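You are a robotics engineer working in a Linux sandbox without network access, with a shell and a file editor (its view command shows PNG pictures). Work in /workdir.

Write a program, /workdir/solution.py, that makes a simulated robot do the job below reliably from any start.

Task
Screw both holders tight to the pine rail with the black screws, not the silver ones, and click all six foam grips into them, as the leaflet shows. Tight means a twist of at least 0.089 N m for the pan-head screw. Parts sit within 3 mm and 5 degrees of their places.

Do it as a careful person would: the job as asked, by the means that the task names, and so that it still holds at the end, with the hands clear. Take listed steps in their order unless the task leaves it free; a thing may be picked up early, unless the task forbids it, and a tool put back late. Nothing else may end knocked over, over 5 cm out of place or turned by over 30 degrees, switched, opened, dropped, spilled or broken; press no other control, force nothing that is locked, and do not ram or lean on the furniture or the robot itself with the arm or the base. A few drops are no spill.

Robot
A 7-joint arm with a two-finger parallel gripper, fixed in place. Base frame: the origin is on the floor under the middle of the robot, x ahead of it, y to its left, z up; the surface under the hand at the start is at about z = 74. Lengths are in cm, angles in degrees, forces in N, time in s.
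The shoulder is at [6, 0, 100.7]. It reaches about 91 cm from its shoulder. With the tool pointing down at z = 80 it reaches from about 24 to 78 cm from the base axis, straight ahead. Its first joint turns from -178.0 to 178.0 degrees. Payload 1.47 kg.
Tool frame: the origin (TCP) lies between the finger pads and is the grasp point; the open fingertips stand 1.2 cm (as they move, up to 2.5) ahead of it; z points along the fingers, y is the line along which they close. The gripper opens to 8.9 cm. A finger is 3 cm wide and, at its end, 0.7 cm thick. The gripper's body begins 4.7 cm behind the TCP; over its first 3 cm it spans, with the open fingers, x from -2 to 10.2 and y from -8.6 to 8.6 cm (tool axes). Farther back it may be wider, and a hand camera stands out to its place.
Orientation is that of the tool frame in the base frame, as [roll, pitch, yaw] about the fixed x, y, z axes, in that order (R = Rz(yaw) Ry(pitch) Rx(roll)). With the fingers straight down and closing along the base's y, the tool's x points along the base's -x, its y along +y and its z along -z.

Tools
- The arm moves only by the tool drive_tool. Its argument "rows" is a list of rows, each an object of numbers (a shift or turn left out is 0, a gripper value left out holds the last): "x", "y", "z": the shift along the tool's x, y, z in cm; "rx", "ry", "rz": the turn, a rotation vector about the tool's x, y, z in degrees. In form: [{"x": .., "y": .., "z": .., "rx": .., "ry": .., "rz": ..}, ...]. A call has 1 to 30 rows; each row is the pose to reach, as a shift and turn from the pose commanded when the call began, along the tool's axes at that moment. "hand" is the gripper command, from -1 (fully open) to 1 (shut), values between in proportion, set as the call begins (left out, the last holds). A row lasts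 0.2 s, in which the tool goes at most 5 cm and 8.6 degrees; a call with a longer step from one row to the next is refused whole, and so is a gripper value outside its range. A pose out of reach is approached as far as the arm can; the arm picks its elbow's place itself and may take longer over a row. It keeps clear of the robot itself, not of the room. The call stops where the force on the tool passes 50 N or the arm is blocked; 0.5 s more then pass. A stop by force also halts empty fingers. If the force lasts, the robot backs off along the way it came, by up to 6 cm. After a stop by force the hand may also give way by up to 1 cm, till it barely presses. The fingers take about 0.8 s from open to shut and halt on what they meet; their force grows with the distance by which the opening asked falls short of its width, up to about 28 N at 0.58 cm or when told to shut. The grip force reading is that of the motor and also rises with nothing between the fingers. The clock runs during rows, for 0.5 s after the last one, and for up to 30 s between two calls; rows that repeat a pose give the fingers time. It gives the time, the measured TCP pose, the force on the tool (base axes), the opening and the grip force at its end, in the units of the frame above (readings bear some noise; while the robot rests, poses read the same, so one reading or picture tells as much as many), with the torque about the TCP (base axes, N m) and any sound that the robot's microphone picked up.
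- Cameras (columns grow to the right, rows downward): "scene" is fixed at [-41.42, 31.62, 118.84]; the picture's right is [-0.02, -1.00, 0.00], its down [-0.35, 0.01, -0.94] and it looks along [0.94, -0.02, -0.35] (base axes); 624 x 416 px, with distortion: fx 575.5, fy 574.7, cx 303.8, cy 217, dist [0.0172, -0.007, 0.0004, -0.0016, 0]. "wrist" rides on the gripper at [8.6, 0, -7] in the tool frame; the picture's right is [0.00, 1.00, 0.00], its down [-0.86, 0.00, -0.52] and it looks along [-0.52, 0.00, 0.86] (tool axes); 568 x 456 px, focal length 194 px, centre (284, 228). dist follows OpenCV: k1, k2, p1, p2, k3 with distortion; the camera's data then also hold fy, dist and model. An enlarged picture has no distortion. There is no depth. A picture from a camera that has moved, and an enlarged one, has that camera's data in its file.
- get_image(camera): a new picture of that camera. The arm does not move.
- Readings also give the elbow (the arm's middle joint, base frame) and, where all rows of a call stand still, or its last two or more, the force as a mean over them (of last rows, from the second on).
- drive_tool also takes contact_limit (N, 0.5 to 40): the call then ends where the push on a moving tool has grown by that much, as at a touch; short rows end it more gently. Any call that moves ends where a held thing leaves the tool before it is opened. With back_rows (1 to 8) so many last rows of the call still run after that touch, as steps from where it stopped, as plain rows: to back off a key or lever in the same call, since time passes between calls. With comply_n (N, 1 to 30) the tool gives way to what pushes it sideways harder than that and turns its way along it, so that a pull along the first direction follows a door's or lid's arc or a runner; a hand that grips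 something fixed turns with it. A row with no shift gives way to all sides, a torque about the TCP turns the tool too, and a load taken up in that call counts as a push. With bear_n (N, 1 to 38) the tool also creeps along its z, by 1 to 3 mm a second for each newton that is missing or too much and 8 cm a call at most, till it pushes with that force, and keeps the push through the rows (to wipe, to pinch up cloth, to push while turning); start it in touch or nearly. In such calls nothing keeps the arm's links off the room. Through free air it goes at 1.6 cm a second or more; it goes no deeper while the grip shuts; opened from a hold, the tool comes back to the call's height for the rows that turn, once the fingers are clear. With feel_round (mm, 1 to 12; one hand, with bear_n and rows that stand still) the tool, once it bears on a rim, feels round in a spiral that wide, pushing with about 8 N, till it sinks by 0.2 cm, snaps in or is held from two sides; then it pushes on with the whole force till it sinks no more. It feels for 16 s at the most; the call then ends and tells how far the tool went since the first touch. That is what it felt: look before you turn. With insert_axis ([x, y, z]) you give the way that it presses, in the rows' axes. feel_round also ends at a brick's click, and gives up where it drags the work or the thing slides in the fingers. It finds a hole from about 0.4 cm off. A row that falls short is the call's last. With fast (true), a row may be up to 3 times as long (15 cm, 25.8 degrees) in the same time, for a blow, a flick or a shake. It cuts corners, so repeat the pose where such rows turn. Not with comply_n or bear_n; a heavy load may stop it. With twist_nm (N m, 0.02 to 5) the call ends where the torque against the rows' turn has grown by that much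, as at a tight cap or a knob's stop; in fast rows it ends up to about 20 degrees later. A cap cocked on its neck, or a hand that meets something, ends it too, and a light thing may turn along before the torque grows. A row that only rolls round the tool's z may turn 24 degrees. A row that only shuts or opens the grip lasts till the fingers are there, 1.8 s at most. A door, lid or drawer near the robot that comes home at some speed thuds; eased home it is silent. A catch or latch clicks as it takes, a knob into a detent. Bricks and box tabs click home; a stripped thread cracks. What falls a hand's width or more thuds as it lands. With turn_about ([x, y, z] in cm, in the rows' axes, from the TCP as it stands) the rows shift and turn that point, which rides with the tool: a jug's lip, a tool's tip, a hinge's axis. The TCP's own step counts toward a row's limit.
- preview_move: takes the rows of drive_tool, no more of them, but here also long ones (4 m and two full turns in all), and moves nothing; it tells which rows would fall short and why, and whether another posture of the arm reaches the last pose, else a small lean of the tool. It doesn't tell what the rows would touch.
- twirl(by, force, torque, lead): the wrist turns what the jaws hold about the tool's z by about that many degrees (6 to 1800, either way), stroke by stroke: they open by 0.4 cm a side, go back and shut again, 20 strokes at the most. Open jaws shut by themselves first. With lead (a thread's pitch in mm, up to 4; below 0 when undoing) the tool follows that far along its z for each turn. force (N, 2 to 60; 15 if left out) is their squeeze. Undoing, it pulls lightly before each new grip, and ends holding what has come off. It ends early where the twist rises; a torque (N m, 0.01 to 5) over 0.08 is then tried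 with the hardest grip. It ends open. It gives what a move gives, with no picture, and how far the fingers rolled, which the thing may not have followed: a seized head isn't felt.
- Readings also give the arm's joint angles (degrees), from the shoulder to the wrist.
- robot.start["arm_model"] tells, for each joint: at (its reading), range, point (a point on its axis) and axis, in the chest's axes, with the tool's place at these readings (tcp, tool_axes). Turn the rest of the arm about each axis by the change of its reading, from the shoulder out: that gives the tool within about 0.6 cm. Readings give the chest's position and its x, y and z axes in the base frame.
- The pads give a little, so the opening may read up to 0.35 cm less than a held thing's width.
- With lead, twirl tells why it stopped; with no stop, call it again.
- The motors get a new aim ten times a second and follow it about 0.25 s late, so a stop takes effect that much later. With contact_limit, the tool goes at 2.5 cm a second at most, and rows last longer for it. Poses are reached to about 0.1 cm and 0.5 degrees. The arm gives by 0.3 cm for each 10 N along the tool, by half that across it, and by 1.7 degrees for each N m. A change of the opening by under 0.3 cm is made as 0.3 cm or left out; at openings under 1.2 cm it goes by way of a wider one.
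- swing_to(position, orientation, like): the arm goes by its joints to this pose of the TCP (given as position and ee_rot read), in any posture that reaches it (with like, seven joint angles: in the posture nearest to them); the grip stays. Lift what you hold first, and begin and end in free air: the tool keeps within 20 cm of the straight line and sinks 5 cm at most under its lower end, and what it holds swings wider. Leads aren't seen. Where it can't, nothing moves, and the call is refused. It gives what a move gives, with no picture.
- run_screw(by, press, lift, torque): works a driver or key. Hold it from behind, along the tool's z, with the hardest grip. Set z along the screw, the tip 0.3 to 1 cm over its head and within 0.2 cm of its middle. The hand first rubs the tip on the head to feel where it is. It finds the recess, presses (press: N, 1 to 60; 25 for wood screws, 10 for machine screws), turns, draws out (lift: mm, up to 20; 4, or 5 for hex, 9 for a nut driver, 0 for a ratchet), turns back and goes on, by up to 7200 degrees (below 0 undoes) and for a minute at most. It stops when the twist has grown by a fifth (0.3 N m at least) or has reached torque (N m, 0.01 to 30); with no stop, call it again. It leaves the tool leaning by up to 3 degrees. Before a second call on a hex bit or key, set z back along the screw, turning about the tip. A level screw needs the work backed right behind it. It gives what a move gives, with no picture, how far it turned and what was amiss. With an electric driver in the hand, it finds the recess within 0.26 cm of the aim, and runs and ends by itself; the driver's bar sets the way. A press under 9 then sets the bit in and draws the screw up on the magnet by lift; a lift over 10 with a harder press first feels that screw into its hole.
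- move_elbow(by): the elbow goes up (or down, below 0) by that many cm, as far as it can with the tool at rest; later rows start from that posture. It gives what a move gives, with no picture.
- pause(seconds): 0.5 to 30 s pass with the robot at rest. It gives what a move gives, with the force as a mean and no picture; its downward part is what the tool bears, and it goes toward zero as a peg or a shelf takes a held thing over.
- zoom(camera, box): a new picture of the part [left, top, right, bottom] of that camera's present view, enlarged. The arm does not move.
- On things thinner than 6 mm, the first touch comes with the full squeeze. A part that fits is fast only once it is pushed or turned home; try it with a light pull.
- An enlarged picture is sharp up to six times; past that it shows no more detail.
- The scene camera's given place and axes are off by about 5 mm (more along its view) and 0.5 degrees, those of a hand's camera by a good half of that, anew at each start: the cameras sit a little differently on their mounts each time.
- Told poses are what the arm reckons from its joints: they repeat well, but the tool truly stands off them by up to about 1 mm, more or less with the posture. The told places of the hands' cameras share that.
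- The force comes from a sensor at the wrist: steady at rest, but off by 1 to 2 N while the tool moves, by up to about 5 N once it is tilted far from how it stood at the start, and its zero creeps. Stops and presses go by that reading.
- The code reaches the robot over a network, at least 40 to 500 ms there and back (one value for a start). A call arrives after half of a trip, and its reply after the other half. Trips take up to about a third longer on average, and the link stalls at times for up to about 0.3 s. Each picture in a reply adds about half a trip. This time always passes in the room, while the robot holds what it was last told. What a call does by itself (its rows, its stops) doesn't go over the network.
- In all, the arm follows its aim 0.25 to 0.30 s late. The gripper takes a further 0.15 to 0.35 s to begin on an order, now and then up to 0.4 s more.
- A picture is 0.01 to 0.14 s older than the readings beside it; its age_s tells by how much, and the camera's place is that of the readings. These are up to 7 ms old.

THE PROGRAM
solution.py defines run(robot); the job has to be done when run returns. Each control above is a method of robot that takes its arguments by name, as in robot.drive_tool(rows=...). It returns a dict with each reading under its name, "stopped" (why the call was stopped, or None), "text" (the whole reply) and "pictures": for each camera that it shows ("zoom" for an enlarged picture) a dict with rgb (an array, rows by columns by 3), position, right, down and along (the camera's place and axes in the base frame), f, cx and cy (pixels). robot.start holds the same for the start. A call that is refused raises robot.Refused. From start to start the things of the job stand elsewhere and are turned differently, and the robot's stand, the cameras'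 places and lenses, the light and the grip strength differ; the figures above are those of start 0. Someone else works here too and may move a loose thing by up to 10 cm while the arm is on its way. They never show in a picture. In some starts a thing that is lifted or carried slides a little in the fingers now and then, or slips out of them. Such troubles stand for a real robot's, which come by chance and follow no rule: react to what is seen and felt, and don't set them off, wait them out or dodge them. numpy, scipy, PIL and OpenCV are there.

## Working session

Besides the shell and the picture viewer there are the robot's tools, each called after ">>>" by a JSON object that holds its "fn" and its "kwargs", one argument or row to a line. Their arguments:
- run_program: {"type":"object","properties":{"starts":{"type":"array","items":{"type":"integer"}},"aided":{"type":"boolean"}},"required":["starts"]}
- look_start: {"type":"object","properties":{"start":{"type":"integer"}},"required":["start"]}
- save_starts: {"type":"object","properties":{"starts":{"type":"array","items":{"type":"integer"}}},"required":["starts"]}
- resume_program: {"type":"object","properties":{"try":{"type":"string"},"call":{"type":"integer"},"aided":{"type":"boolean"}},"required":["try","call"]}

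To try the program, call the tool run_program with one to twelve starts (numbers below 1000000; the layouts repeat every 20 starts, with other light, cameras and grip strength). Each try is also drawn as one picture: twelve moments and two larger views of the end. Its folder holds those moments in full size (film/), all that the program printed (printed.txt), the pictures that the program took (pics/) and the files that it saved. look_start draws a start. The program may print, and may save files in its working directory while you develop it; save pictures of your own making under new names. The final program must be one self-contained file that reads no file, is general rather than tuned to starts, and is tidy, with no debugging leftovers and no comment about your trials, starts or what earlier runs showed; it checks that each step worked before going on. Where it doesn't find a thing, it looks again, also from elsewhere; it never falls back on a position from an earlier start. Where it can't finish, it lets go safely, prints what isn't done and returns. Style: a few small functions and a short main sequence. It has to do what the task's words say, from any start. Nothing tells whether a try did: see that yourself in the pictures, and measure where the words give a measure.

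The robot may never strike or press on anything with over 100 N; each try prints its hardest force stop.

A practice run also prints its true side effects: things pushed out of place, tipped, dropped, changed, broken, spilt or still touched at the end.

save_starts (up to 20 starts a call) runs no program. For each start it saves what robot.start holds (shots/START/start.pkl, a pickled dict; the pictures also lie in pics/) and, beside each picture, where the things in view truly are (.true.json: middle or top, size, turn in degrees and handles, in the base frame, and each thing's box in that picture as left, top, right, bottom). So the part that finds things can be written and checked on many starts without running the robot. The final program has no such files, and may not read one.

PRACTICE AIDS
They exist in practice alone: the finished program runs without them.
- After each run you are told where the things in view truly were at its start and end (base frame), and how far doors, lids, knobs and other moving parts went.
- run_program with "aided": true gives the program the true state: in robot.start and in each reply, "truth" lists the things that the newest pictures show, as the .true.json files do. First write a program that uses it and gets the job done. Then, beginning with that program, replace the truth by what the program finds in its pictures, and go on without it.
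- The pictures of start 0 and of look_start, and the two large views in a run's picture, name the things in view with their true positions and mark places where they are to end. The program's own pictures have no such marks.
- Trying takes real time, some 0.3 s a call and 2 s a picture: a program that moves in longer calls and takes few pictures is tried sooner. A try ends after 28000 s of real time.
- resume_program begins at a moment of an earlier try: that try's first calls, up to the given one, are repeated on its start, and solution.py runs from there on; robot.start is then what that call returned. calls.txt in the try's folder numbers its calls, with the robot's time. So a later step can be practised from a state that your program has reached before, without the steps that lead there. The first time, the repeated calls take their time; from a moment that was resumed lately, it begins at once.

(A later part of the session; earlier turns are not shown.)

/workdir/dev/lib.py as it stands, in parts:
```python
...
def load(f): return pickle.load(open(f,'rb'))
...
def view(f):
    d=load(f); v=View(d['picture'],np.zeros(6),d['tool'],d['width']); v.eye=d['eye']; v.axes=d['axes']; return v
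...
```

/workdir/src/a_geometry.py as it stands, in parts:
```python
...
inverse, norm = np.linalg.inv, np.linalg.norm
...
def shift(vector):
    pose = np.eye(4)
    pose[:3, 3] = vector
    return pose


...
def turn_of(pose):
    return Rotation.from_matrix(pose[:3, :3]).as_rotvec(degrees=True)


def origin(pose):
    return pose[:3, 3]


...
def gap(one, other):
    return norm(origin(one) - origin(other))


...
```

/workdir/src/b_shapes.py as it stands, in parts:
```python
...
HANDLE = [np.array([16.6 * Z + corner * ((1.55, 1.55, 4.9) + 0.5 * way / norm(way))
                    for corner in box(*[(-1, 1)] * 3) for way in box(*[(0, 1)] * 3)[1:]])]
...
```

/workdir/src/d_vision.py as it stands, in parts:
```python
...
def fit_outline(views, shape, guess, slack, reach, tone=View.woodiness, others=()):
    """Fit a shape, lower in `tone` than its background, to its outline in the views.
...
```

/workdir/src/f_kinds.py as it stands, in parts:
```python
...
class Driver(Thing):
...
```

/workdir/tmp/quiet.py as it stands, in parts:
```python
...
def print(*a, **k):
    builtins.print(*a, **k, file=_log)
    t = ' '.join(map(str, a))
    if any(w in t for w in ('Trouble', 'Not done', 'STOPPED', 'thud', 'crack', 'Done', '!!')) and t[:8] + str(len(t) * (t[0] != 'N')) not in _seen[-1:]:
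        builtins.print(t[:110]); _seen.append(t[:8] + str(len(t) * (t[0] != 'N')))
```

```bash
cd /workdir && cat src/a_geometry.py src/d_vision.py src/e_space.py
```

```text
import contextlib
import itertools
from collections import namedtuple

import cv2
import numpy as np
from scipy.optimize import least_squares
from scipy.spatial.transform import Rotation

# ---------------------------------------------------------------- geometry
# Lengths are in cm, angles in degrees; a pose is a 4 x 4 matrix.

X, Y, Z = np.eye(3)
inverse, norm = np.linalg.inv, np.linalg.norm


def heading(yaw):
    return np.array([np.cos(np.radians(yaw)), np.sin(np.radians(yaw)), 0.0])


def yaw_of(vector):
    return np.degrees(np.arctan2(vector[1], vector[0]))


def wrap(angle, period=360):
    return (angle + period / 2) % period - period / 2


def shift(vector):
    pose = np.eye(4)
    pose[:3, 3] = vector
    return pose


def turn(vector):
    pose = np.eye(4)
    pose[:3, :3] = cv2.Rodrigues(np.radians(np.array(vector, float)))[0]
    return pose


def turn_of(pose):
    return Rotation.from_matrix(pose[:3, :3]).as_rotvec(degrees=True)


def origin(pose):
    return pose[:3, 3]


def axis(pose, vector):
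    return pose[:3, :3] @ vector


def apply(pose, points):
    return np.asarray(points) @ pose[:3, :3].T + pose[:3, 3]


def level(point, yaw):
    return shift(point) @ turn(yaw * Z)


def raised(pose, height):
    return shift(height * Z) @ pose


def hand_at(point, yaw, lean=0.0, spot=(0, 0, 0)):
    """Tool pose with its `spot` at `point`, the camera side toward `yaw`, the fingers leaning that way."""
    return level(point, yaw) @ turn(180 * X) @ turn(lean * Y) @ shift(-np.array(spot))


def facing(tool):
    return yaw_of(np.cross(Z, axis(tool, Y)))


def gap(one, other):
    return norm(origin(one) - origin(other))


def between(start, goal, step):
    """Poses on the straight way to the goal, at most `step` cm and 8 degrees apart."""
    way, spin = origin(goal) - origin(start), turn_of(inverse(start) @ goal)
    count = int(max(norm(way) / step, norm(spin) / 8)) + 1
    return [shift(way * k / count) @ start @ turn(spin * k / count) for k in range(1, count + 1)]


def box(xs, ys, zs):
    return np.array(list(itertools.product(xs, ys, zs)), float)


def prism(outline, ys):
    return np.array([(x, y, z) for x, z in outline for y in ys], float)


def lathe(*rings):
    return np.array([radius * heading(a) + z * Z for radius, z in rings for a in range(0, 360, 20)])


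# ---------------------------------------------------------------- pictures


class View:
    """A picture and its camera. `mount` corrects the told camera: shifts and turns in its own axes."""

    def __init__(self, picture, mount, tool, width):
        self.picture, self.tool, self.width = picture, tool, width
        told = np.array([picture['right'], picture['down'], picture['along']])
        self.eye = picture['position'] + mount[:3] @ told
        self.axes = turn(mount[3:])[:3, :3].T @ told
        self.f, self.middle = picture['f'], np.array([picture['cx'], picture['cy']]) - 0.5
        self.rgb = picture['rgb']

    def pixels(self, points):
        seen = (points - self.eye) @ self.axes.T
        return seen[..., :2] / np.maximum(seen[..., 2:], 0.5) * self.f + self.middle

    def before_lens(self, points):
        """The part of a convex piece that lies in front of the camera."""
        depths = (points - self.eye) @ self.axes[2:].T - 0.5
        front, back = np.flatnonzero(depths > 0), np.flatnonzero(depths <= 0)[:, None]
        cuts = (points[back] * depths[front] - points[front] * depths[back]) / (depths[front] - depths[back])
        return np.vstack([points[front], *cuts])

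    def mask(self, shape, pose, grow=0):
        mask = np.zeros(self.rgb.shape[:2], np.uint8)
        for piece in shape:
            points = self.before_lens(apply(pose, piece))
            if len(points):
                cv2.fillConvexPoly(mask, cv2.convexHull(np.int32(self.pixels(points) * 8)), 1, shift=3)
        return cv2.dilate(mask, np.ones((2 * grow + 1,) * 2, np.uint8))

    def clear(self, things=()):
        """1 where neither the hand nor one of the things is seen."""
        masks = [self.mask(shape, pose, round(1 + self.f / 200)) for shape, pose in [(hand_shape(self.width), self.tool), *things]]
        return np.pad(1 - np.max(masks, 0)[2:-2, 2:-2], 2)

    def grey(self):
        return cv2.GaussianBlur(self.rgb.mean(2, dtype=np.float32), (0, 0), 0.8)

    def logs(self):
        return np.log(cv2.GaussianBlur(np.float32(self.rgb), (0, 0), 1.0) + 8).transpose(2, 0, 1)

    def woodiness(self):
        """High on wood, lit or shaded; low on black and grey things."""
        red, _, blue = self.logs()
        return red - 0.65 * blue

    def dullness(self):
        """Low on orange things only."""
        red, green, _ = self.logs()
        return np.minimum(green - red, -0.3)

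    def specks(self):
        """Low on small dark things."""
        size = round(0.04 * self.f) | 1
        return -cv2.morphologyEx(self.woodiness(), cv2.MORPH_BLACKHAT, np.ones((size, size)))

    def paper_edges(self):
        """Low where paper begins beyond wood."""
        red, _, blue = self.logs()
        return cv2.filter2D(red - blue, -1, np.float32([[0.25]] * 4 + [[0]] * 7 + [[-0.25]] * 4))


def sample(image, pixels):
    return cv2.remap(image, np.float32(pixels), None, cv2.INTER_LINEAR)


def grid(pose, half_x, half_y, step):
    """Points on the xy plane of a pose; rows run along y, columns along x."""
    xs, ys = (np.arange(-round(half / step), round(half / step) + 1) * step for half in (half_x, half_y))
    return apply(pose, xs[None, :, None] * X + ys[:, None, None] * Y)


def stencil(yaw, step, frames):
    """A filter of nested rectangles, each given as half its length, half its width and the weight of its mean."""
    x, y, _ = grid(turn(-yaw * Z), *[norm(frames[-1][:2])] * 2, step).transpose(2, 0, 1)
    insides = [np.clip(np.minimum(a - abs(x), b - abs(y)) / step + 0.5, 0, 1) for a, b, _ in frames]
    rings = np.diff([0 * x] + insides, axis=0)
    return np.float32(sum(ring / ring.sum() * weight for ring, (_, _, weight) in zip(rings, frames)))


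def find_jig(view):
    """The rail's frame, from the dark jig round the light rail, and how well that matches."""
    points = grid(shift([*view.eye[:2], BENCH_HEIGHT + 2]), 70, 70, 0.5)
    pixels = view.pixels(points)
    seen = sample(view.clear(), pixels)
    dark = cv2.morphologyEx(np.log(sample(view.grey(), pixels) + 8) * seen, cv2.MORPH_BLACKHAT, np.ones((11, 11)))
    dark = np.where(seen, np.minimum(dark / 0.6, 1), 0.5)
    frames = (22.5, 3.5, -1), (24.2, 4.7, 0), (26.2, 6.3, 1), (27.2, 7.5, 0), (29, 9, -0.5)
    scores = np.array([cv2.filter2D(dark, -1, stencil(yaw, 0.5, frames)) for yaw in range(180)])
    yaw, row, column = np.unravel_index(scores.argmax(), scores.shape)
    middle = points[row, column] - 2 * Z
    return level(middle, yaw if heading(yaw + 90) @ middle > 0 else yaw + 180), scores.max()


def outline(view, shape, pose, clear):
    """Visible points on a shape's outline: in the shape's frame, in pixels, and their outward normals."""
    found = []
    for piece in shape:
        corners = view.pixels(apply(pose, piece))
        ring = cv2.convexHull(np.float32(corners), returnPoints=False)[:, 0]
        ring = np.r_[ring, ring[0]]
        sides = np.diff(corners[ring], axis=0)
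        lengths = norm(sides, axis=1) + 1e-9
        places = np.interp(np.arange(1, lengths.sum() - .1, 3), np.r_[0, lengths.cumsum()], np.arange(len(ring)))
        side, part = places.astype(int), places[:, None] % 1
        normals = sides[side, ::-1] * (1, -1) / lengths[side, None]
        found.append(np.c_[piece[ring[side]] * (1 - part) + piece[ring[side + 1]] * part, normals])
    points, normals = np.hsplit(np.vstack(found + [np.zeros((1, 5))]), [3])
    pixels = view.pixels(apply(pose, points))
    keep = sample(clear & ~view.mask(shape, pose), [pixels + 2.5 * normals])[0] & sample(clear, [pixels])[0] > 0
    return points[keep], pixels[keep], normals[keep]


def slide_outline(view, pieces, pose, reach, sign):
    """The level shift, within `reach`, that lays the pieces' outlines on edges, and how well it does (up to 1).

    `sign` is 1 for pieces darker than their background, -1 for lighter ones, and 0 for either.
    """
    shifts = np.float32(grid(np.eye(4), reach, reach, 0.02))
    slopes = np.dstack(np.gradient(np.log(view.grey() + 15))[::-1]) / 0.05
    score = np.zeros(shifts.shape[:2])
    for piece in pieces:
        points, _, normals = outline(view, [piece], pose, view.clear())
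        for point, (x, y) in zip(apply(pose, points), normals):
            out, along = np.tanh(sample(slopes, view.pixels(point + shifts)) @ [[x, y], [y, -x]]).transpose(2, 0, 1)
            score += (sign * out if sign else abs(out) - abs(along)) / max(len(points), 12) / len(pieces)
    return shifts[np.unravel_index(score.argmax(), score.shape)], score.max()


def find_steps(image, pixels, normals, reach):
    """Along each normal, where the image rises most steeply, and how steeply."""
    along = np.arange(-np.ceil(reach) - 1, np.ceil(reach) + 1.1, 0.5)
    lines = pixels[:, None] + along[None, :, None] * normals[:, None]
    profile = sum(sample(image, lines + k * normals[:, None, ::-1] * (1, -1)) for k in (-1.2, 0, 1.2)) / 3
    slope, along = (profile[:, 2:] - profile[:, :-2]), along[1:-1]
    best = (slope * np.exp(-0.5 * (along / reach) ** 2))[:, 1:-1].argmax(1) + 1
    before, peak, after = (slope[np.arange(len(best)), best + k] for k in (-1, 0, 1))
    return along[best] + np.clip(0.25 * (after - before) / np.maximum(2 * peak - before - after, 1e-6), -.5, .5), peak


def fit_outline(views, shape, guess, slack, reach, tone=View.woodiness, others=()):
    """Fit a shape, lower in `tone` than its background, to its outline in the views.

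    `slack` tells how far the guess may be off (shifts and turns; z is up, y the way the fingers close), `reach`
    how far to look for the outline. Returns the pose and the share of the outline that was found there.
    """
    frame = level(origin(guess), facing(views[0].tool))

    def posed(change):
        return frame @ shift(change[:3] * slack[:3]) @ turn(change[3:] * slack[3:]) @ inverse(frame) @ guess

    def misses(change):
        pose = posed(change)
        return np.concatenate([((view.pixels(apply(pose, points)) - marks) * normals).sum(1)
                               for view, points, marks, normals in edges])

    layers = [(view, view.clear(others), tone(view), view.grey()) for view in views]
    change, share = np.zeros(6), 0.0
    for part in (1, 1, 0.5, 0.25, 0.1, 0):
        edges, spreads, count = [], [], 0
        for view, clear, toned, grey in layers:
            points, pixels, normals = outline(view, shape, posed(change), clear)
            if len(points):
                span = max(2.5, part * reach * view.f / norm(origin(guess) - view.eye))
                by_grey = part == 0 and tone is View.woodiness
                offsets, slopes = find_steps(grey if by_grey else toned, pixels, normals, span)
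                sharp = slopes > (1.2 if by_grey else 0.025)
                edges.append((view, points[sharp], (pixels + offsets[:, None] * normals)[sharp], normals[sharp]))
                spreads += [span / 3] * sharp.sum()
                count += len(points)
        if len(spreads) < 8:
            return guess, 0.0
        for _ in range(3):
            miss = misses(change)
            slopes = np.array([(misses(change + 1e-3 * step) - miss) * 1e3 for step in np.eye(6)])
            weighted = slopes / (np.square(spreads) + miss ** 2) / 8
            change = change - np.linalg.solve(weighted @ slopes.T + np.eye(6), weighted @ miss + change)
        share = (np.abs(misses(change)) < 1.5).sum() / count
    return posed(change), share


def notch_match(views, pose):
    """How well the sides of a foam grip at this pose show its notch, slit and eye (up to 1)."""
    x, z = np.meshgrid(np.arange(-1, 1.01, 0.05), np.arange(-1.85, 1.86, 0.05))
    cut = (np.hypot(x, z + 0.73) < 0.53) | ((abs(x) < np.maximum(0.6 * (z - 0.85), 0.1)) & (z > -0.73))
    matches = [0]
    for view in views:
        eye = apply(inverse(pose), view.eye)
        if abs(eye[1]) > 0.25 * norm(eye):
            face = np.dstack([x, np.full_like(x, 1.4 * np.sign(eye[1])), z])
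            tone = np.log(sample(view.grey(), view.pixels(apply(pose, face))) + 8)
            marks = np.minimum(abs(tone - np.median(tone)), 0.25)
            matches.append(np.cov(marks.ravel(), cut.ravel())[0, 1] / (marks.std() * cut.std() + 1e-3))
    return sum(matches) / len(views)


# ---------------------------------------------------------------- free space


class Space:
    """Tells where the hand can be among `things`, at one opening and with a load (points in the tool frame)."""

    def __init__(self, chain, things, width, load=np.zeros((0, 3))):
        pieces = [(piece, pose) for shape, pose in things for piece in shape]
        self.frames = np.array([inverse(pose @ shift((piece.min(0) + piece.max(0)) / 2)) for piece, pose in pieces])
        self.halves = np.array([np.ptp(piece, axis=0) / 2 for piece, _ in pieces])
        self.chain, self.hand = chain, np.vstack([cloud(hand_shape(width) + HAND_BACK), load])
        self.margins = 0.15 + 0.07 * np.maximum(fingertip(width) - self.hand[:, 2], 0)

    def distances(self, points, boxes=slice(None)):
        frames = self.frames[boxes]
        return (abs(frames[:, :3, :3] @ points.T + frames[:, :3, 3:]) - self.halves[boxes, :, None]).max(1)

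    def room(self, pose):
        """What the hand has to spare at a pose."""
        near = self.distances(apply(pose, [-4 * Z]))[:, 0] < norm(self.hand + 4 * Z, axis=1).max() + 3
        return (self.distances(apply(pose, self.hand), near) - self.margins).min(initial=3)

    def in_sight(self, point, eye):
        return self.distances(point + np.geomspace(0.02, 1, 30)[:, None] * (eye - point)).min() > 0.15

    def links_clear(self, joints):
        pose, points, _ = self.chain.forward(joints)
        bends = [points[3], points[5], points[6], apply(pose, -19 * Z)]
        return self.distances(np.vstack([np.linspace(*link, 7) for link in zip(bends, bends[1:])])).min() > 5.5

    def posture(self, pose, spare=0.0, headroom=0.0):
        """Joint angles for a free pose from which the hand can also rise by `headroom`, or None."""
        joints = self.chain.posture(pose) if self.room(pose) > spare else None
        if joints is None or self.chain.solve(raised(pose, headroom), joints) is None or not self.links_clear(joints):
            return None
        return joints

    def allows(self, pose, spare=0.0, headroom=6.0):
        return self.posture(pose, spare, headroom) is not None

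    def route(self, start, first, goal, last):
        """The lowest free way from one posture to another, as poses (up, across and down), or None."""
        count = int(max(gap(start, goal) / 3, abs(last - first).max() / 8)) + 2
        parts = np.linspace(0, 1, count)
        postures = [first + (last - first) * part for part in parts]
        turns = [self.chain.forward(joints)[0] for joints in postures]
        inward = Z - 0.7 * heading(yaw_of(origin(start) + origin(goal)))
        for height, bow in ((0, 0), (7, 0), (11, 0), (15, 0), (19, 0), (11, 7), (15, 8), (19, 10), (11, 20), (22, 22)):
            ends = [np.maximum(origin(pose), (-999, -999, BENCH_HEIGHT + height)) for pose in (start, goal)]
            points = [ends[0] + (ends[1] - ends[0]) * k + bow * inward * (1 - (2 * k - 1) ** 4) for k in parts]
            poses = [shift(point - origin(pose)) @ pose for point, pose in zip(points, turns)]
            if all(self.room(pose) > 0.8 for pose in poses[1:-1]):
                solved = (self.chain.solve(pose, joints) for pose, joints in zip(poses[::3], postures[::3]))
                if all(joints is not None and self.links_clear(joints) for joints in solved):
                    return [shift(ends[0] - origin(start)) @ start, *poses[1:-1], shift(ends[1] - origin(goal)) @ goal, goal]
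        return None
```

```bash
cd /workdir && cat dev/lib.py dev/ed.py dev/mo.py; ls runs/062_start32 | grep -E "04[789]" 
```

```text
import sys, glob, pickle, time
for f in sorted(glob.glob('/workdir/src/*.py')): exec(compile(open(f).read(), f, 'exec'))
np.set_printoptions(precision=2, suppress=True, linewidth=170)
def load(f): return pickle.load(open(f,'rb'))
def oldview(f, mount=np.zeros(6)):
    d=load(f); T=np.eye(4); T[:3,:3]=d['R']; T[:3,3]=d['p']
    return View(d['pic'],np.array(mount),T,d['rep']['gripper_width'])
def mont(ims, cols, out, scale=1):
    w=max(i.shape[1] for i in ims); h=max(i.shape[0] for i in ims)
    M=np.zeros((h*((len(ims)+cols-1)//cols),w*cols,3),np.uint8)
    for k,i in enumerate(ims):
        if i.ndim==2: i=np.dstack([i]*3)
        M[k//cols*h:k//cols*h+i.shape[0],k%cols*w:k%cols*w+i.shape[1]]=np.clip(i,0,255)
    if scale!=1: M=cv2.resize(M,None,fx=scale,fy=scale,interpolation=cv2.INTER_AREA)
    cv2.imwrite(out,M[...,::-1])
def draw(view, *items, gamma=.6):
    im=np.ascontiguousarray((255*(view.rgb/255.)**gamma).astype(np.uint8))
    for k,(shape,pose) in enumerate(items):
        _,px,n=outline(view,shape,pose,np.ones(im.shape[:2],np.uint8))
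        for p in np.round(px).astype(int):
            if 0<=p[0]<im.shape[1] and 0<=p[1]<im.shape[0]: im[p[1],p[0]]=[(255,0,0),(0,255,0),(0,128,255)][k%3]
    return im
M1=np.array([-0.098, 0.058, 0.422, 0.371, -0.016, 0.299])
def view(f):
    d=load(f); v=View(d['picture'],np.zeros(6),d['tool'],d['width']); v.eye=d['eye']; v.axes=d['axes']; return v
def truths(s):
    T=list(load(f'/workdir/surv/{s}/truth.pkl').values())
    tr=[t for t in T if t['name']=='rack top rail'][0]
    R=level([*tr['centre'][:2],74],tr['yaw'])
    if axis(R,Y)@origin(R)<0: R=R@turn(180*Z)
    return R,T
def rect(v,pose,hx,hy,s,g=1,gamma=.6):
    G=grid(pose,hx,hy,1/s); im=np.ascontiguousarray((255*(sample(v.rgb,v.pixels(G))/255.)**gamma).astype(np.uint8)[::-1]); o=im.copy(); h,w=im.shape[:2]
    for x in np.arange(-(hx//g)*g,hx,g): c=int(round(w//2+x*s)); o[:,c]=(0,255,255) if x else (255,0,0); cv2.putText(o,'%g'%x,(c+2,10),0,.35,(255,255,0))
    for y in np.arange(-(hy//g)*g,hy,g): c=min(h-1,int(round(h//2-y*s))); o[c]=(0,255,255) if y else (255,0,0); cv2.putText(o,'%g'%y,(2,c-2),0,.35,(255,255,0))
    return cv2.addWeighted(im,.6,o,.4,0)
SCORES=[]
import types
def DEBUG(*a): pass
def bench_of(file, start, viewfile=None):
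    s = load(file); s = s[3] if isinstance(s, tuple) else s
    st = dict(load(f'/workdir/shots/{start % 20}/start.pkl')); st.update(s['st'])
    b = Bench(Arm(types.SimpleNamespace(start=st))); b.arm.mount = s['mount']; vars(b).update(s['d'])
    for k in ('loose', 'fitted'):
        for n, v in s[k]:
            p = globals()[n](v['pose']); vars(p).update(v); getattr(b, k).append(p)
    b.held = None if s['held'] is None else b.loose[s['held']]
    if viewfile:
        v = view(viewfile); b.arm.pose, b.arm.width = v.tool, v.width; b.arm.joints = b.arm.chain.posture(v.tool)
    return b
def sub(f, *pairs):
    f = '/workdir/' + f; s = open(f).read()
    for a, b in zip(pairs[::2], pairs[1::2]):
        assert a in s, (f, a)
        s = s.replace(a, b)
    open(f, 'w').write(s)
def cut(f, start, end, new):
    f = '/workdir/' + f; s = open(f).read(); a = s.index(start); b = s.index(end, a + 1) if end else len(s)
    open(f, 'w').write(s[:a] + new + s[b:])
import sys,cv2,glob,numpy as np,os
# mo.py cols scale glob...
if os.path.exists('/workdir/tmp/a.png'): os.remove('/workdir/tmp/a.png')
c,s=int(sys.argv[1]),float(sys.argv[2]); fs=[f for g in sys.argv[3:] for f in sorted(glob.glob('/workdir/runs/'+g+'*')) if f[-3:] in ('jpg','png')]
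ims=[cv2.putText(cv2.resize(cv2.imread(f),(568,456)),f.split('start')[-1][:-4],(3,28),0,1,(255,255,0),2) for f in fs]
ims+=[0*ims[0]]*(-len(ims)%c)
cv2.imwrite('/workdir/tmp/a.png',cv2.resize(np.vstack([np.hstack(ims[k:k+c]) for k in range(0,len(ims),c)]),None,fx=s,fy=s,interpolation=cv2.INTER_AREA)); print(len(fs))
fit0480_0.jpg
fit0480_0.pkl
fit0486_0.jpg
fit0486_0.pkl
fit0491_0.jpg
fit0491_0.pkl
pose0480.pkl
pose0486.pkl
pose0491.pkl
```

```bash
cd /workdir && python dev/mo.py 3 .62 062_start32/fit0480 062_start32/fit0654 062_start35/fit0477 062_start35/fit0377 062_start35/tip0379 062_start35/fit0553
```

```text
6
```

View /workdir/tmp/a.png

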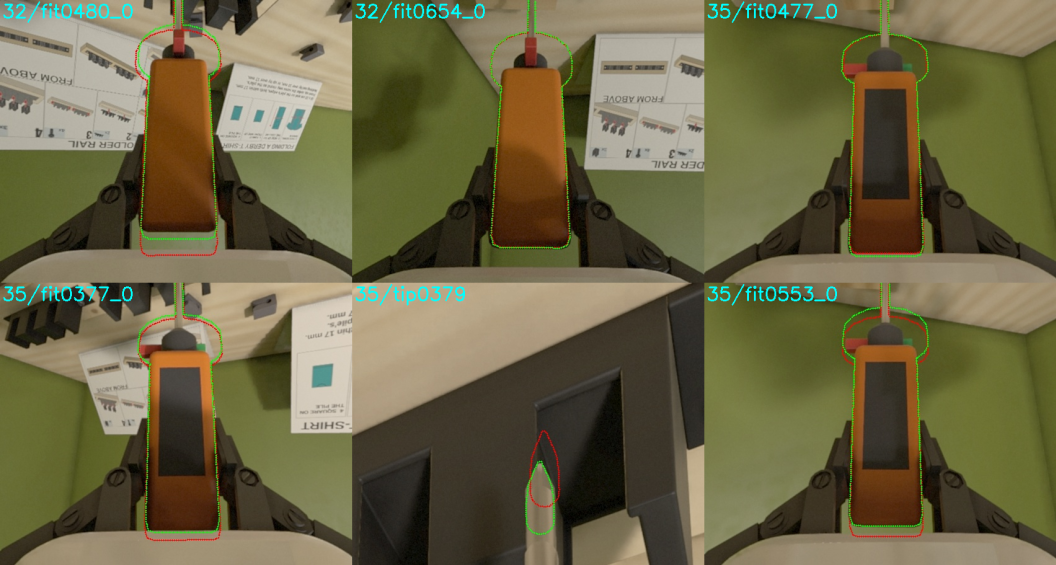

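```bash
cd /workdir && cat > tmp/o1.py <<'E'
exec(open('/workdir/dev/lib.py').read())
import re
rows=[]
for run in sorted(glob.glob('/workdir/runs/0[56][25]_start*')):
    if not glob.glob(run+'/log.txt'): continue
    for l in open(run+'/log.txt'):
        m=re.match(r'  fit (\d+) screwd H',l)
        if not m: continue
        n=int(m[1]); v=view(f'{run}/fit{n:04d}_0.pkl'); name,guess,pose,st=load(f'{run}/pose{n:04d}.pkl')
        d=Driver(guess); about=shift(d.middle); p=guess@about
        for span in (2.0,.6):
            p,share=fit_outline([v],[HANDLE[0]-d.middle],p,np.array(d.gripped),span,d.tone)
        p=p@inverse(about); D=inverse(guess)@p
        slid=gap(inverse(guess)@v.tool, inverse(p)@v.tool)
        if slid>.25 or share<.6 or gap(p,pose)>.3: print(run[-11:],l.strip()[:95],'|',round(share,2),origin(D),turn_of(D).round(),round(slid,2))
        rows.append((share,slid))
print(len(rows),np.percentile(rows,[0,10,50,90],axis=0))
E
python tmp/o1.py
```

```text
055_start15 fit 335 screwd H 0.86 [-0.46  0.03 -0.55] [0. 2. 0.] err [-0.02  0.    0.07] tilt 0 | 0.82 [-0.46  0.04 -0.57] [0. 2. 0.] 0.57
055_start15 fit 362 screwd H 0.72 [ 1.23  0.12 -0.4 ] [ 0. -3.  0.] err [-0.04 -0.11  0.01] tilt 8 | 0.87 [ 1.47  0.19 -0.4 ] [ 1. -4.  0.] 0.56
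055_start16 fit 483 screwd H 0.91 [ 0.7   0.05 -0.58] [ 0. -2. -0.] err [-0.08 -0.02 -0.05] tilt 3 | 0.9 [ 0.77  0.05 -0.58] [ 0. -2.  0.] 0.62
/055_start2 fit 488 screwd H 0.73 [-0.69 -0.05 -0.12] [-0.  3.  0.] err [-0.06  0.19 -0.17] tilt 0 | 0.74 [-1.51 -0.06 -0.13] [-0.  7.  0.] 0.77
062_start24 fit 383 screwd H 0.98 [-0.07 -0.79  0.22] [-2.  0. -0.] err [ 0.05 -0.18  0.14] tilt 0 | 0.98 [-0.08 -0.84  0.23] [-2.  0. -0.] 0.25
062_start26 fit 488 screwd H 0.92 [-0.1  -0.74  0.11] [-2.  0.  0.] err [-0.04 -0.16  0.01] tilt 1 | 0.92 [-0.13 -0.81  0.12] [-2.  0.  0.] 0.28
062_start32 fit 480 screwd H 0.33 [-0.12  0.84 -0.65] [ 2.  0. -0.] err [-0.02 -0.16  0.34] tilt 9 | 0.68 [-0.18  2.15 -0.9 ] [ 6.  0. -0.] 1.1
062_start32 fit 486 screwd H 0.34 [-0.03  0.05 -0.5 ] [1. 0. 0.] err [-0.06 -0.42  0.55] tilt 8 | 0.62 [-0.22  1.58 -0.95] [4. 1. 0.] 1.08
062_start32 fit 491 screwd H 0.49 [-0.12  0.68 -0.66] [ 2.  0. -0.] err [-0.14 -0.18  0.26] tilt 8 | 0.69 [-0.21  1.74 -0.93] [ 5.  1. -0.] 1.07
062_start32 fit 546 screwd H 0.67 [-0.08  0.36 -0.3 ] [0. 0. 0.] err [-0.08  0.04  0.  ] tilt 7 | 0.69 [-0.12  0.61 -0.31] [1. 0. 0.] 0.37
062_start32 fit 824 screwd H 0.73 [ 0.06  0.28 -0.34] [ 1. -0. -0.] err [-0.04  0.01 -0.06] tilt 3 | 0.73 [ 0.09  0.35 -0.34] [ 1. -0. -0.] 0.37
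062_start32 fit 915 screwd H 0.53 [-0.05 -0.6  -0.06] [-2.  0. -0.] err [-0.12  0.03 -0.05] tilt 0 | 0.78 [-0.1  -1.04  0.01] [-3.  0. -0.] 0.1
062_start32 fit 941 screwd H 0.62 [-0.11 -0.95 -0.36] [-3.  0.  0.] err [-0.04  0.01 -0.07] tilt 4 | 0.68 [-0.22 -1.69 -0.26] [-5.  1.  0.] 0.29
062_start32 fit 965 screwd H 0.6 [ 0.07  0.83 -0.01] [ 3. -0.  0.] err [-0.02  0.18 -0.15] tilt 0 | 0.7 [0.12 0.06 0.02] [-0. -0.  0.] 0.12
062_start32 fit 1070 screwd H 0.93 [ 0.05  0.21 -0.38] [ 1. -0.  0.] err [-0.02 -0.07  0.05] tilt 4 | 0.93 [ 0.05  0.24 -0.39] [ 1. -0.  0.] 0.4
062_start35 fit 377 screwd H 0.84 [-0.51 -0.07 -0.24] [-0.  2. -0.] err [ 0.03 -0.04 -0.11] tilt 0 | 0.83 [-0.53 -0.09 -0.25] [-0.  2. -0.] 0.29
062_start35 fit 404 screwd H 0.59 [-0.23  0.16 -0.03] [0. 0. 0.] err [ 0.08 -0.07 -0.09] tilt 0 | 0.85 [-0.8   0.28  0.05] [1. 2. 0.] 0.15
062_start35 fit 553 screwd H 0.9 [-0.15  0.05 -0.54] [ 0.  0. -0.] err [-0.1  -0.08 -0.03] tilt 3 | 0.9 [-0.14  0.06 -0.55] [ 0.  0. -0.] 0.55
062_start35 fit 737 screwd H 0.88 [ 0.58 -0.06 -0.69] [-0. -2.  0.] err [-0.09 -0.15 -0.05] tilt 5 | 0.88 [ 0.72 -0.08 -0.69] [-0. -2.  0.] 0.73
062_start35 fit 845 screwd H 0.83 [ 0.75 -0.04 -0.58] [-0. -2.  0.] err [ 0.   -0.04 -0.07] tilt 5 | 0.87 [ 1.05 -0.05 -0.59] [-0. -4.  0.] 0.69
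062_start35 fit 921 screwd H 0.81 [ 0.26  0.02 -0.33] [ 0. -1. -0.] err [-0.15 -0.12 -0.11] tilt 3 | 0.81 [ 0.61  0.06 -0.32] [ 0. -3. -0.] 0.48
79 [[0.61 0.01]
 [0.73 0.05]
 [0.87 0.12]
 [0.93 0.56]]
```

```bash
cd /workdir && awk '$1>=655 && $1<=680' runs/062_start29/trace.txt | cut -c1-150 | head -30; grep -n -E "Trouble|travel off|survey" runs/062_start29/log.txt | cut -c1-170 | head -40
```

```text
656 drive 843.8 n7 h c p[72.56, 22.96, 106.31] F[0.2, 0.4, 0.2] w1.88 f0.0 
657 drive 844.9 n2 h c p[72.63, 22.97, 106.4] F[0.0, 0.1, 0.0] w1.88 f0.1 
660 drive 849.3 n20 h c p[70.72, 23.55, 105.49] F[0.2, 0.1, -0.4] w1.88 f0.0 
661 drive 850.5 n3 h c p[70.64, 23.59, 107.62] F[0.1, 0.1, -0.1] w1.88 f0.1 
662 drive 851.3 n15 h c p[69.87, 22.62, 107.54] F[0.2, 0.2, -0.4] w1.88 f0.1 
663 drive 852.4 n3 h c p[69.83, 22.6, 109.61] F[-0.2, 0.2, -0.1] w1.88 f0.0 
664 drive 853.4 n15 h c p[68.92, 21.52, 109.43] F[0.0, 0.1, 0.3] w1.88 f0.2 
665 drive 854.6 n3 h c p[68.89, 21.49, 111.43] F[0.1, 0.1, 0.0] w1.88 f0.0 
666 drive 855.6 n15 h c p[68.04, 20.5, 111.18] F[0.1, 0.2, 0.0] w1.88 f0.1 
667 drive 856.8 n3 h c p[68.01, 20.51, 113.14] F[0.1, 0.4, -0.3] w1.88 f0.0 
668 drive 857.8 n15 h c p[67.21, 19.55, 112.79] F[-0.1, 0.3, -0.1] w1.88 f0.1 
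669 drive 858.9 n3 h c p[67.18, 19.55, 114.76] F[0.0, 0.3, 0.0] w1.88 f0.0 
670 drive 859.9 n14 h c p[66.32, 18.59, 114.23] F[-0.1, 0.5, -0.3] w1.88 f0.1 
671 drive 861.1 n3 h c p[66.33, 18.59, 116.23] F[-0.1, 0.2, 0.0] w1.88 f0.2 
672 drive 862.1 n14 h c p[65.58, 17.71, 115.5] F[0.0, 0.2, 0.2] w1.88 f0.1 
673 drive 863.2 n3 h c p[65.52, 17.71, 117.56] F[0.0, 0.2, -0.1] w1.88 f0.0 
674 drive 864.2 n14 h c p[64.77, 16.8, 116.67] F[0.3, 0.2, 0.0] w1.88 f0.1 
675 drive 866.9 n30 h c p[46.5, 14.5, 132.69] F[0.0, 0.4, -0.1] w1.88 f0.0 
676 drive 868.2 n3 h c p[46.49, 14.48, 134.7] F[-0.1, 0.4, -0.2] w1.88 f0.0 
677 drive 872.0 n15 h c p[36.86, 33.74, 100.0] F[0.0, 0.2, 0.3] w1.88 f0.0 
678 swing 873.0 n0 h c p[36.91, 33.75, 99.98] F[-0.1, 0.1, 0.0] w1.88 f0.0 
679 pause 874.1 n0 h c p[36.91, 33.75, 99.99] F[-0.2, 0.4, -0.1] w1.88 f0.1 
7:survey 71 leafle -7,10; screwd 35,4; holder -12,-21 33,-23; foam g -41,15 -37,0 -45,-8 -34,14 -38,-8 -28,-10; screw 48,-10 8,-11 13,-16 15,7;
61:Trouble: the screw is not in the fingers as it should be.
67:survey 306 leafle -7,10; screwd 35,4; holder ; foam g -41,15 -37,0 -45,-8 -34,14 -38,-8 -28,-10; screw 48,-10 21,-13 15,26;
90:Trouble: the screw does not sink into its place.
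96:survey 427 leafle -7,10; screwd 35,4; holder ; foam g -41,15 -37,0 -45,-8 -34,14 -38,-8 -28,-10; screw 48,-10 1,-14 15,23;
118:Trouble: the screw does not sink into its place.
124:survey 541 leafle -7,10; screwd 35,4; holder ; foam g -41,15 -37,0 -45,-8 -34,14 -38,-8 -28,-10; screw 48,-10 1,-14 15,26;
146:Trouble: the screw does not sink into its place.
152:survey 659 leafle -7,10; screwd 35,4; holder ; foam g -41,15 -45,-8 -37,0 -34,14 -38,-8 -28,-10; screw 48,-10 1,-14 14,26;
153:Trouble: the arm fell short.
154:Trouble: the arm fell short.
155:Trouble: the arm fell short.
156:Trouble: the arm fell short.
157:Trouble: the arm fell short.
158:Trouble: the arm fell short.
159:Trouble: the arm fell short.
160:Trouble: the arm fell short.
161:Trouble: the arm fell short.
```

```bash
cd /workdir && awk '$1>=252 && $1<=272' runs/062_start29/trace.txt | cut -c1-170 | head -30; sed -n 48,66p runs/062_start29/log.txt | cut -c1-170; cat runs/0[56]*/log.txt | grep -c "left the tool; the" ; grep -h -B3 -E "Trouble: (the screw is|stopped)" runs/0[456]*/log.txt | grep -v STOPPED | cut -c1-110 | tail -60
```

```text
252 drive 357.5 n23 h c p[31.36, 36.54, 80.97] F[0.0, 1.1, -0.3] w2.41 f0.1 
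253 drive 359.2 n2 h c p[31.34, 36.63, 78.16] F[-0.1, 0.8, 0.1] w2.41 f0.0 
255 drive 360.2 n1 h c p[31.29, 36.52, 77.69] F[-0.2, 1.0, -0.1] w2.41 f0.1 
256 drive 361.1 n2 h c2.5 p[31.32, 36.56, 76.95] F[-0.2, 1.0, 0.2] w2.41 f0.0 
257 drive 363.6 n8 h c2.5 p[31.3, 36.56, 76.51] F[-0.4, 1.0, 0.7] w2.41 f0.0 stopped in row 8: the force on the tool changed by
258 drive 366.5 n5 h1.0 c p[31.18, 36.57, 76.51] F[-0.2, 0.9, 0.1] w0.87 f28.6 
259 drive 367.7 n3 h c p[31.2, 36.53, 78.47] F[-0.1, 0.8, -0.2] w0.87 f27.4 
260 drive 372.5 n21 h c p[39.37, 36.86, 82.33] F[0.2, 0.5, 0.2] w0.87 f27.8 
261 drive 373.5 n2 h c6 p[39.25, 36.79, 82.31] F[0.3, 0.2, -0.1] w0.87 f28.1 
264 drive 376.0 n8 h c p[44.65, 42.06, 82.08] F[0.2, 0.5, 0.0] w0.87 f27.7 
265 drive 376.9 n2 h c p[44.64, 42.03, 81.79] F[0.3, 0.2, 0.3] w0.87 f28.1 
266 drive 377.9 n2 h c2.5 p[44.65, 42.0, 81.31] F[0.0, 0.4, 0.0] w0.87 f27.6 
267 drive 380.3 n9 h c2.5 p[44.87, 41.79, 80.8] F[0.2, 0.4, 0.0] w0.0 f22.6 stopped in row 9: the force on the tool changed by
268 drive 382.5 n8 h c p[39.25, 36.84, 84.38] F[0.4, 0.2, 0.0] w0.0 f22.7 
269 drive 384.1 n5 h1.0 c p[39.27, 36.86, 84.36] F[0.4, 0.2, -0.2] w0.0 f22.3 
270 drive 387.6 n15 h c p[54.65, 6.56, 106.41] F[0.0, 0.7, 0.0] w0.0 f22.4 
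  home 0 [0.04 0.  ] 0.01
STAGE start_screw 0 -9.3 call 218 time 302.3 cpu 11
  fit 228 screw 2 0.85 [-0.06  0.11  0.07] [ 1. -0. -0.] err [-0.07 -0.02  0.1 ] tilt 81
  take screw -1.6 0 0.9 2.5 [ 0. -0. -1.]
  fit 231 screw 1 0.81 [0.   0.   0.02] [ 1. -0. -0.] err [-0.08  0.    0.1 ] tilt 81
  lowered -0.12
  fit 250 screw 2 0.66 [0.06 0.01 0.03] [-1. -0.  0.] err [-0.04 -0.07  0.04] tilt 81
  fit 250 screw 2 0.72 [-0. -0.  0.] [0. 0. 8.] err [-0.04 -0.07  0.05] tilt 81
  fit 254 screw 1 0.9 [-0.   -0.03  0.  ] [-0.  0.  0.] err [-0.04 -0.04  0.04] tilt 81
  lowered 0.05
  fit 262 screw H 0.66 [-0.01  0.    0.12] [1. 1. 0.] err [ 0.05 -0.01 -0.  ] tilt 1
  fit 263 holder 1 0.9 [-0.11 -0.01  0.  ] [ 0.  0. -0.] err [ 0.11 -0.13 -0.02] tilt 0
  home 0 [-0.31 -0.1 ] -0.06
Trouble: the screw is not in the fingers as it should be.
  scores leaflet [0.75]
  scores screwdriver [0.73]
  scores holder [0.42 0.4 ]
  scores foam grip [0.83 0.82 0.81 0.8  0.8  0.79 0.52]
  scores screw [0.91 0.89 0.47 0.46 0.44 0.43]
32
    628 heard: thud
Trouble: stopped in row 11: the held thing left the tool; the commanded pose is now the measured one.
--
  lowered 0.07
    830 heard: thud
Trouble: stopped in row 6: the held thing left the tool; the commanded pose is now the measured one.
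--
  lowered -0.03
    989 heard: thud
Trouble: stopped in row 4: the held thing left the tool; the commanded pose is now the measured one.
--
  fit 1038 foam g 1 0.84 [-0.07  0.03 -0.06] [-0.  0.  0.] err [ 0.04  0.05 -0.14] tilt 90
  lowered 0.07
Trouble: stopped in row 13: the held thing left the tool; the commanded pose is now the measured one.
--
  fit 472 screw 1 0.81 [-0.   -0.   -0.01] [ 0.  0. -0.] err [-0.03  0.01  0.06] tilt 81
  lowered -0.09
Trouble: stopped in row 9: the held thing left the tool; the commanded pose is now the measured one.
--
  fit 302 screw 1 0.92 [-0.    0.    0.01] [ 0.  0. -0.] err [-0.1  -0.03  0.05] tilt 81
  lowered -0.02
Trouble: stopped in row 6: the held thing left the tool; the commanded pose is now the measured one.
--
  fit 196 screw 1 0.8 [0.   0.01 0.01] [-0.  0.  0.] err [ 0.02 -0.03  0.08] tilt 81
  lowered 0.01
Trouble: stopped in row 17: the held thing left the tool; the commanded pose is now the measured one.
--
  fit 244 screw 1 0.87 [-0.   -0.01 -0.  ] [-0. -0.  0.] err [-0.1   0.08  0.02] tilt 81
  lowered 0.02
Trouble: stopped in row 14: the held thing left the tool; the commanded pose is now the measured one.
--
  fit 376 screw 1 0.91 [-0.    0.01 -0.  ] [-1.  0.  0.] err [-0.09 -0.    0.01] tilt 81
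  lowered -0.13
Trouble: stopped in row 1: the held thing left the tool; the commanded pose is now the measured one.
--
  lowered 0.02
    887 heard: thud
Trouble: stopped in row 2: the held thing left the tool; the commanded pose is now the measured one.
--
  lowered 0.03
    1008 heard: thud
Trouble: stopped in row 14: the held thing left the tool; the commanded pose is now the measured one.
--
  take screw 5.49 -0.2 2 4.35 [ 0.5   0.03 -0.87]
  fit 91 screw 1 0.52 [-0.01  0.03 -0.04] [-1. -0.  0.] err [-0.09  0.2  -0.01] tilt 81
  lowered 0.17
Trouble: the screw is not in the fingers as it should be.
--
  fit 262 screw H 0.66 [-0.01  0.    0.12] [1. 1. 0.] err [ 0.05 -0.01 -0.  ] tilt 1
  fit 263 holder 1 0.9 [-0.11 -0.01  0.  ] [ 0.  0. -0.] err [ 0.11 -0.13 -0.02] tilt 0
  home 0 [-0.31 -0.1 ] -0.06
Trouble: the screw is not in the fingers as it should be.
--
  fit 319 screw 1 0.84 [-0.01  0.01 -0.01] [-0.  0.  0.] err [-0.03  0.03  0.03] tilt 81
  lowered -0.07
Trouble: stopped in row 12: the held thing left the tool; the commanded pose is now the measured one.
--
  fit 1547 foam g 1 0.75 [ 0.02  0.02 -0.02] [-0. -0.  0.] err [-0.01 -0.02 -0.01] tilt 90
  lowered 0.01
Trouble: stopped in row 9: the held thing left the tool; the commanded pose is now the measured one.
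```

```bash
cd /workdir && cat > tmp/o2.py <<'E'
import glob,re,numpy as np
n=0;H=[]
for f in sorted(glob.glob('runs/0[456]*/log.txt')):
    L=open(f).read().split('\n')
    for i,l in enumerate(L):
        if re.match(r'  fit \d+ screw H',l) and 'holder 1' in L[i+1]:
            n+=1; homes=[]
            for k in range(i+2,i+20):
                if L[k].startswith('  home'): homes.append(L[k].strip())
                else: break
            if not homes: continue
            v=[float(x) for x in re.findall(r'-?\d+\.\d*',homes[0])]; H.append(v)
            if (len(homes)>1 or np.hypot(*v[:2])>.13) and '_start29' not in f: print(f[5:-8],l.strip()[4:45],'|',L[i+1].strip()[15:40],len(homes),homes[0],homes[-1])
print(n,np.std(H,0),np.median(H,0))
E
python tmp/o2.py
```

```text
046_start10 222 screw H 1.0 [-0.01 -0.02  0.02] [-1.  | 1 0.92 [0.31 0.05 0.  ] [ 10 home 0 [ 0.08 -0.02] 0.52 home 9 [-0.19 -0.08] -0.05
046_start10 390 screw H 0.8 [-0.  -0.   0.1] [ 1.  0. | 1 0.53 [-0.3   0.07 -0.   16 home 0 [-0.    0.06] 0.71 home 15 [-0.19  0.11] -0.17
046_start11 250 screw H 0.91 [-0.01 -0.    0.07] [0.  | 1 0.89 [0.34 0.12 0.  ] [ 15 home 0 [-0.03  0.01] 0.55 home 14 [-0.27 -0.04] -0.03
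046_start11 333 screw H 0.77 [-0.   -0.01 -0.02] [ 2. | 1 0.76 [-0.06 -0.11 -0.   2 home 0 [ 0.04 -0.02] 0.52 home 1 [0.18 0.02] -0.16
046_start11 439 screw H 0.7 [-0.   -0.    0.16] [ 0.  | 1 0.95 [ 0.4   0.23 -0.   16 home 0 [ 0.03 -0.02] 0.75 home 15 [ 0.14 -0.2 ] 0.63
046_start11 553 screw H 0.68 [-0.   -0.    0.03] [1.  | 1 0.94 [-0.02  0.09 -0.   16 home 0 [0.06 0.08] 0.68 home 15 [ 0.13 -0.17] 0.63
046_start11 664 screw H 0.75 [0.   0.   0.14] [ 1. -0 | 1 0.8 [ 0.06  0.02 -0.  ] 16 home 0 [0.03 0.07] 0.76 home 15 [ 0.15 -0.26] 0.66
046_start11 845 screw H 0.76 [ 0.   -0.    0.25] [ 0. | 1 0.79 [-0.05  0.   -0.   16 home 0 [-0.03  0.09] 0.74 home 15 [ 0.05 -0.16] 0.66
046_start12 200 screw H 0.99 [-0.01 -0.    0.03] [-2. | 1 0.97 [0.38 0.16 0.  ] [ 16 home 0 [0.01 0.05] 0.63 home 15 [ 0.12 -0.15] 0.55
046_start12 330 screw H 0.96 [-0.01  0.    0.03] [-1. | 1 0.98 [-0.01  0.02  0.   16 home 0 [-0.01 -0.03] 0.6 home 15 [ 0.16 -0.24] 0.52
046_start12 460 screw H 0.71 [-0.01  0.    0.03] [-1. | 1 0.96 [0.03 0.01 0.  ] [ 15 home 0 [-0.04  0.02] 0.61 home 14 [-0.32 -0.12] 0.03
046_start12 614 screw H 0.7 [-0.   -0.01  0.13] [ 0.  | 1 0.69 [0.28 0.18 0.  ] [ 10 home 0 [ 0.03 -0.01] 0.64 home 9 [-0.17 -0.08] 0.16
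046_start13 177 screw H 0.82 [-0.    0.04  0.02] [-0. | 1 0.94 [0.25 0.12 0.  ] [ 7 home 0 [-0.01  0.04] 0.54 home 6 [-0.2   0.05] -0.03
046_start14 236 screw H 0.91 [-0.01  0.01 -0.  ] [2.  | 1 1.0 [0.36 0.15 0.  ] [  16 home 0 [-0.04 -0.08] 0.53 home 15 [ 0.12 -0.24] 0.52
046_start14 368 screw H 0.93 [-0.01  0.01  0.02] [ 1. | 1 0.99 [-0.   -0.04 -0.   10 home 0 [0.04 0.02] 0.57 home 9 [-0.22 -0.1 ] 0.03
046_start14 434 screw H 0.65 [-0.    0.01  0.09] [ 2. | 1 0.71 [-0.55  0.13 -0.   16 home 0 [0.01 0.07] 0.72 home 15 [-0.15  0.02] 0.66
046_start14 548 screw H 0.67 [0.   0.   0.11] [-0.  0 | 1 0.89 [-0.02  0.07  0.   16 home 0 [-0.02  0.  ] 0.66 home 15 [-0.25  0.08] 0.63
046_start14 670 screw H 0.69 [-0.    0.01  0.1 ] [0.  | 1 0.9 [-0.02  0.02  0.  ] 16 home 0 [0.03 0.03] 0.68 home 15 [-0.2   0.06] 0.52
046_start14 844 screw H 0.65 [-0.    0.02  0.09] [ 1. | 1 0.89 [-0.01 -0.01 -0.   16 home 0 [-0.06 -0.08] 0.7 home 15 [-0.12  0.12] 0.63
046_start8 339 screw H 0.99 [-0.01 -0.01 -0.01] [-1. | 1 0.94 [0.32 0.06 0.  ] [ 12 home 0 [-0.06  0.  ] 0.55 home 11 [-0.21 -0.02] -0.06
046_start8 435 screw H 0.68 [-0.    0.    0.08] [-1. | 1 0.69 [-0.45  0.12 -0.   8 home 0 [-0.02 -0.04] 0.64 home 7 [-0.21  0.08] 0.05
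046_start8 585 screw H 0.78 [-0.    0.    0.03] [ 1. | 1 0.74 [0.07 0.24 0.  ] [ 2 home 0 [-0.01  0.01] 0.56 home 1 [-0.05 -0.05] 0.23
046_start8 640 screw H 0.7 [-0.    0.01  0.07] [ 2.  | 1 0.97 [-0.34  0.   -0.   8 home 0 [-0.03 -0.07] 0.63 home 7 [-0.2  -0.01] -0.04
051_start10 262 screw H 0.84 [-0.    0.02 -0.  ] [ 1. | 1 0.83 [-0.09 -0.21  0.   2 home 0 [ 0.07 -0.08] 0.48 home 1 [-0.02  0.09] -0.09
051_start13 311 screw H 0.87 [-0.    0.02 -0.06] [1.  | 1 0.9 [ 0.27 -0.15  0.  ] 7 home 0 [ 0.01 -0.03] 0.39 home 6 [ 0.21 -0.12] -0.18
053_start13 507 screw H 0.83 [-0.    0.03 -0.05] [ 1. | 1 0.89 [ 0.24 -0.17  0.   15 home 0 [-0.01  0.07] 0.39 home 14 [ 0.25 -0.08] -0.16
053_start6 307 screw H 0.62 [-0.    0.01 -0.01] [ 0. | 1 0.8 [-0.11 -0.16  0.  ] 3 home 0 [-0.02  0.03] 0.47 home 2 [ 0.06 -0.02] -0.04
053_start7 286 screw H 0.75 [-0.01  0.   -0.01] [-1. | 1 0.91 [ 0.11 -0.05  0.   2 home 0 [0.01 0.04] 0.33 home 1 [0.07 0.05] 0.12
054_start16 365 screw H 0.66 [-0.01  0.01 -0.02] [-2. | 1 0.82 [ 0.18 -0.04  0.   16 home 0 [0.03 0.14] 0.51 home 15 [-0.06  0.21] 0.45
054_start19 244 screw H 0.89 [-0.01  0.02  0.01] [3.  | 1 0.91 [-0.07  0.09  0.   2 home 0 [-0.05 -0.1 ] 0.5 home 1 [-0. -0.] 0.02
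055_start0 217 screw H 0.97 [-0.01 -0.04  0.05] [0.  | 1 0.93 [-0.06 -0.07  0.   6 home 0 [-0.07 -0.06] 0.52 home 5 [0.09 0.01] -0.04
055_start0 318 screw H 0.86 [-0.   -0.01 -0.05] [ 1. | 1 0.87 [-0.01  0.09  0.   9 home 0 [-0.02 -0.  ] 0.49 home 8 [0.15 0.09] -0.07
055_start1 191 screw H 1.0 [-0.01 -0.    0.06] [ 0.  | 1 0.84 [0.   0.11 0.  ] [ 4 home 0 [ 0.01 -0.07] 0.6 home 3 [0.02 0.04] 0.07
055_start1 253 screw H 0.69 [-0.01 -0.01 -0.01] [-2. | 1 0.81 [-0.14  0.03  0.   2 home 0 [0.03 0.03] 0.55 home 1 [ 0.05 -0.05] 0.03
055_start1 403 screw H 0.69 [-0.01 -0.    0.02] [1.  | 1 0.7 [-0.1  -0.08  0.  ] 2 home 0 [-0.03  0.06] 0.58 home 1 [ 0.1 -0.1] 0.03
055_start15 305 screw H 0.92 [-0.    0.02 -0.04] [ 2. | 1 0.75 [-0.07  0.04  0.   2 home 0 [ 0.04 -0.02] 0.49 home 1 [-0.01  0.07] 0.01
062_start36 306 screw H 0.69 [-0.01 -0.03  0.  ] [-1. | 1 1.0 [0.07 0.11 0.  ] [  3 home 0 [0.03 0.04] 0.57 home 2 [-0.12 -0.04] 0.08
163 [0.04476926 0.04206676 0.24053559] [0.   0.   0.08]
```

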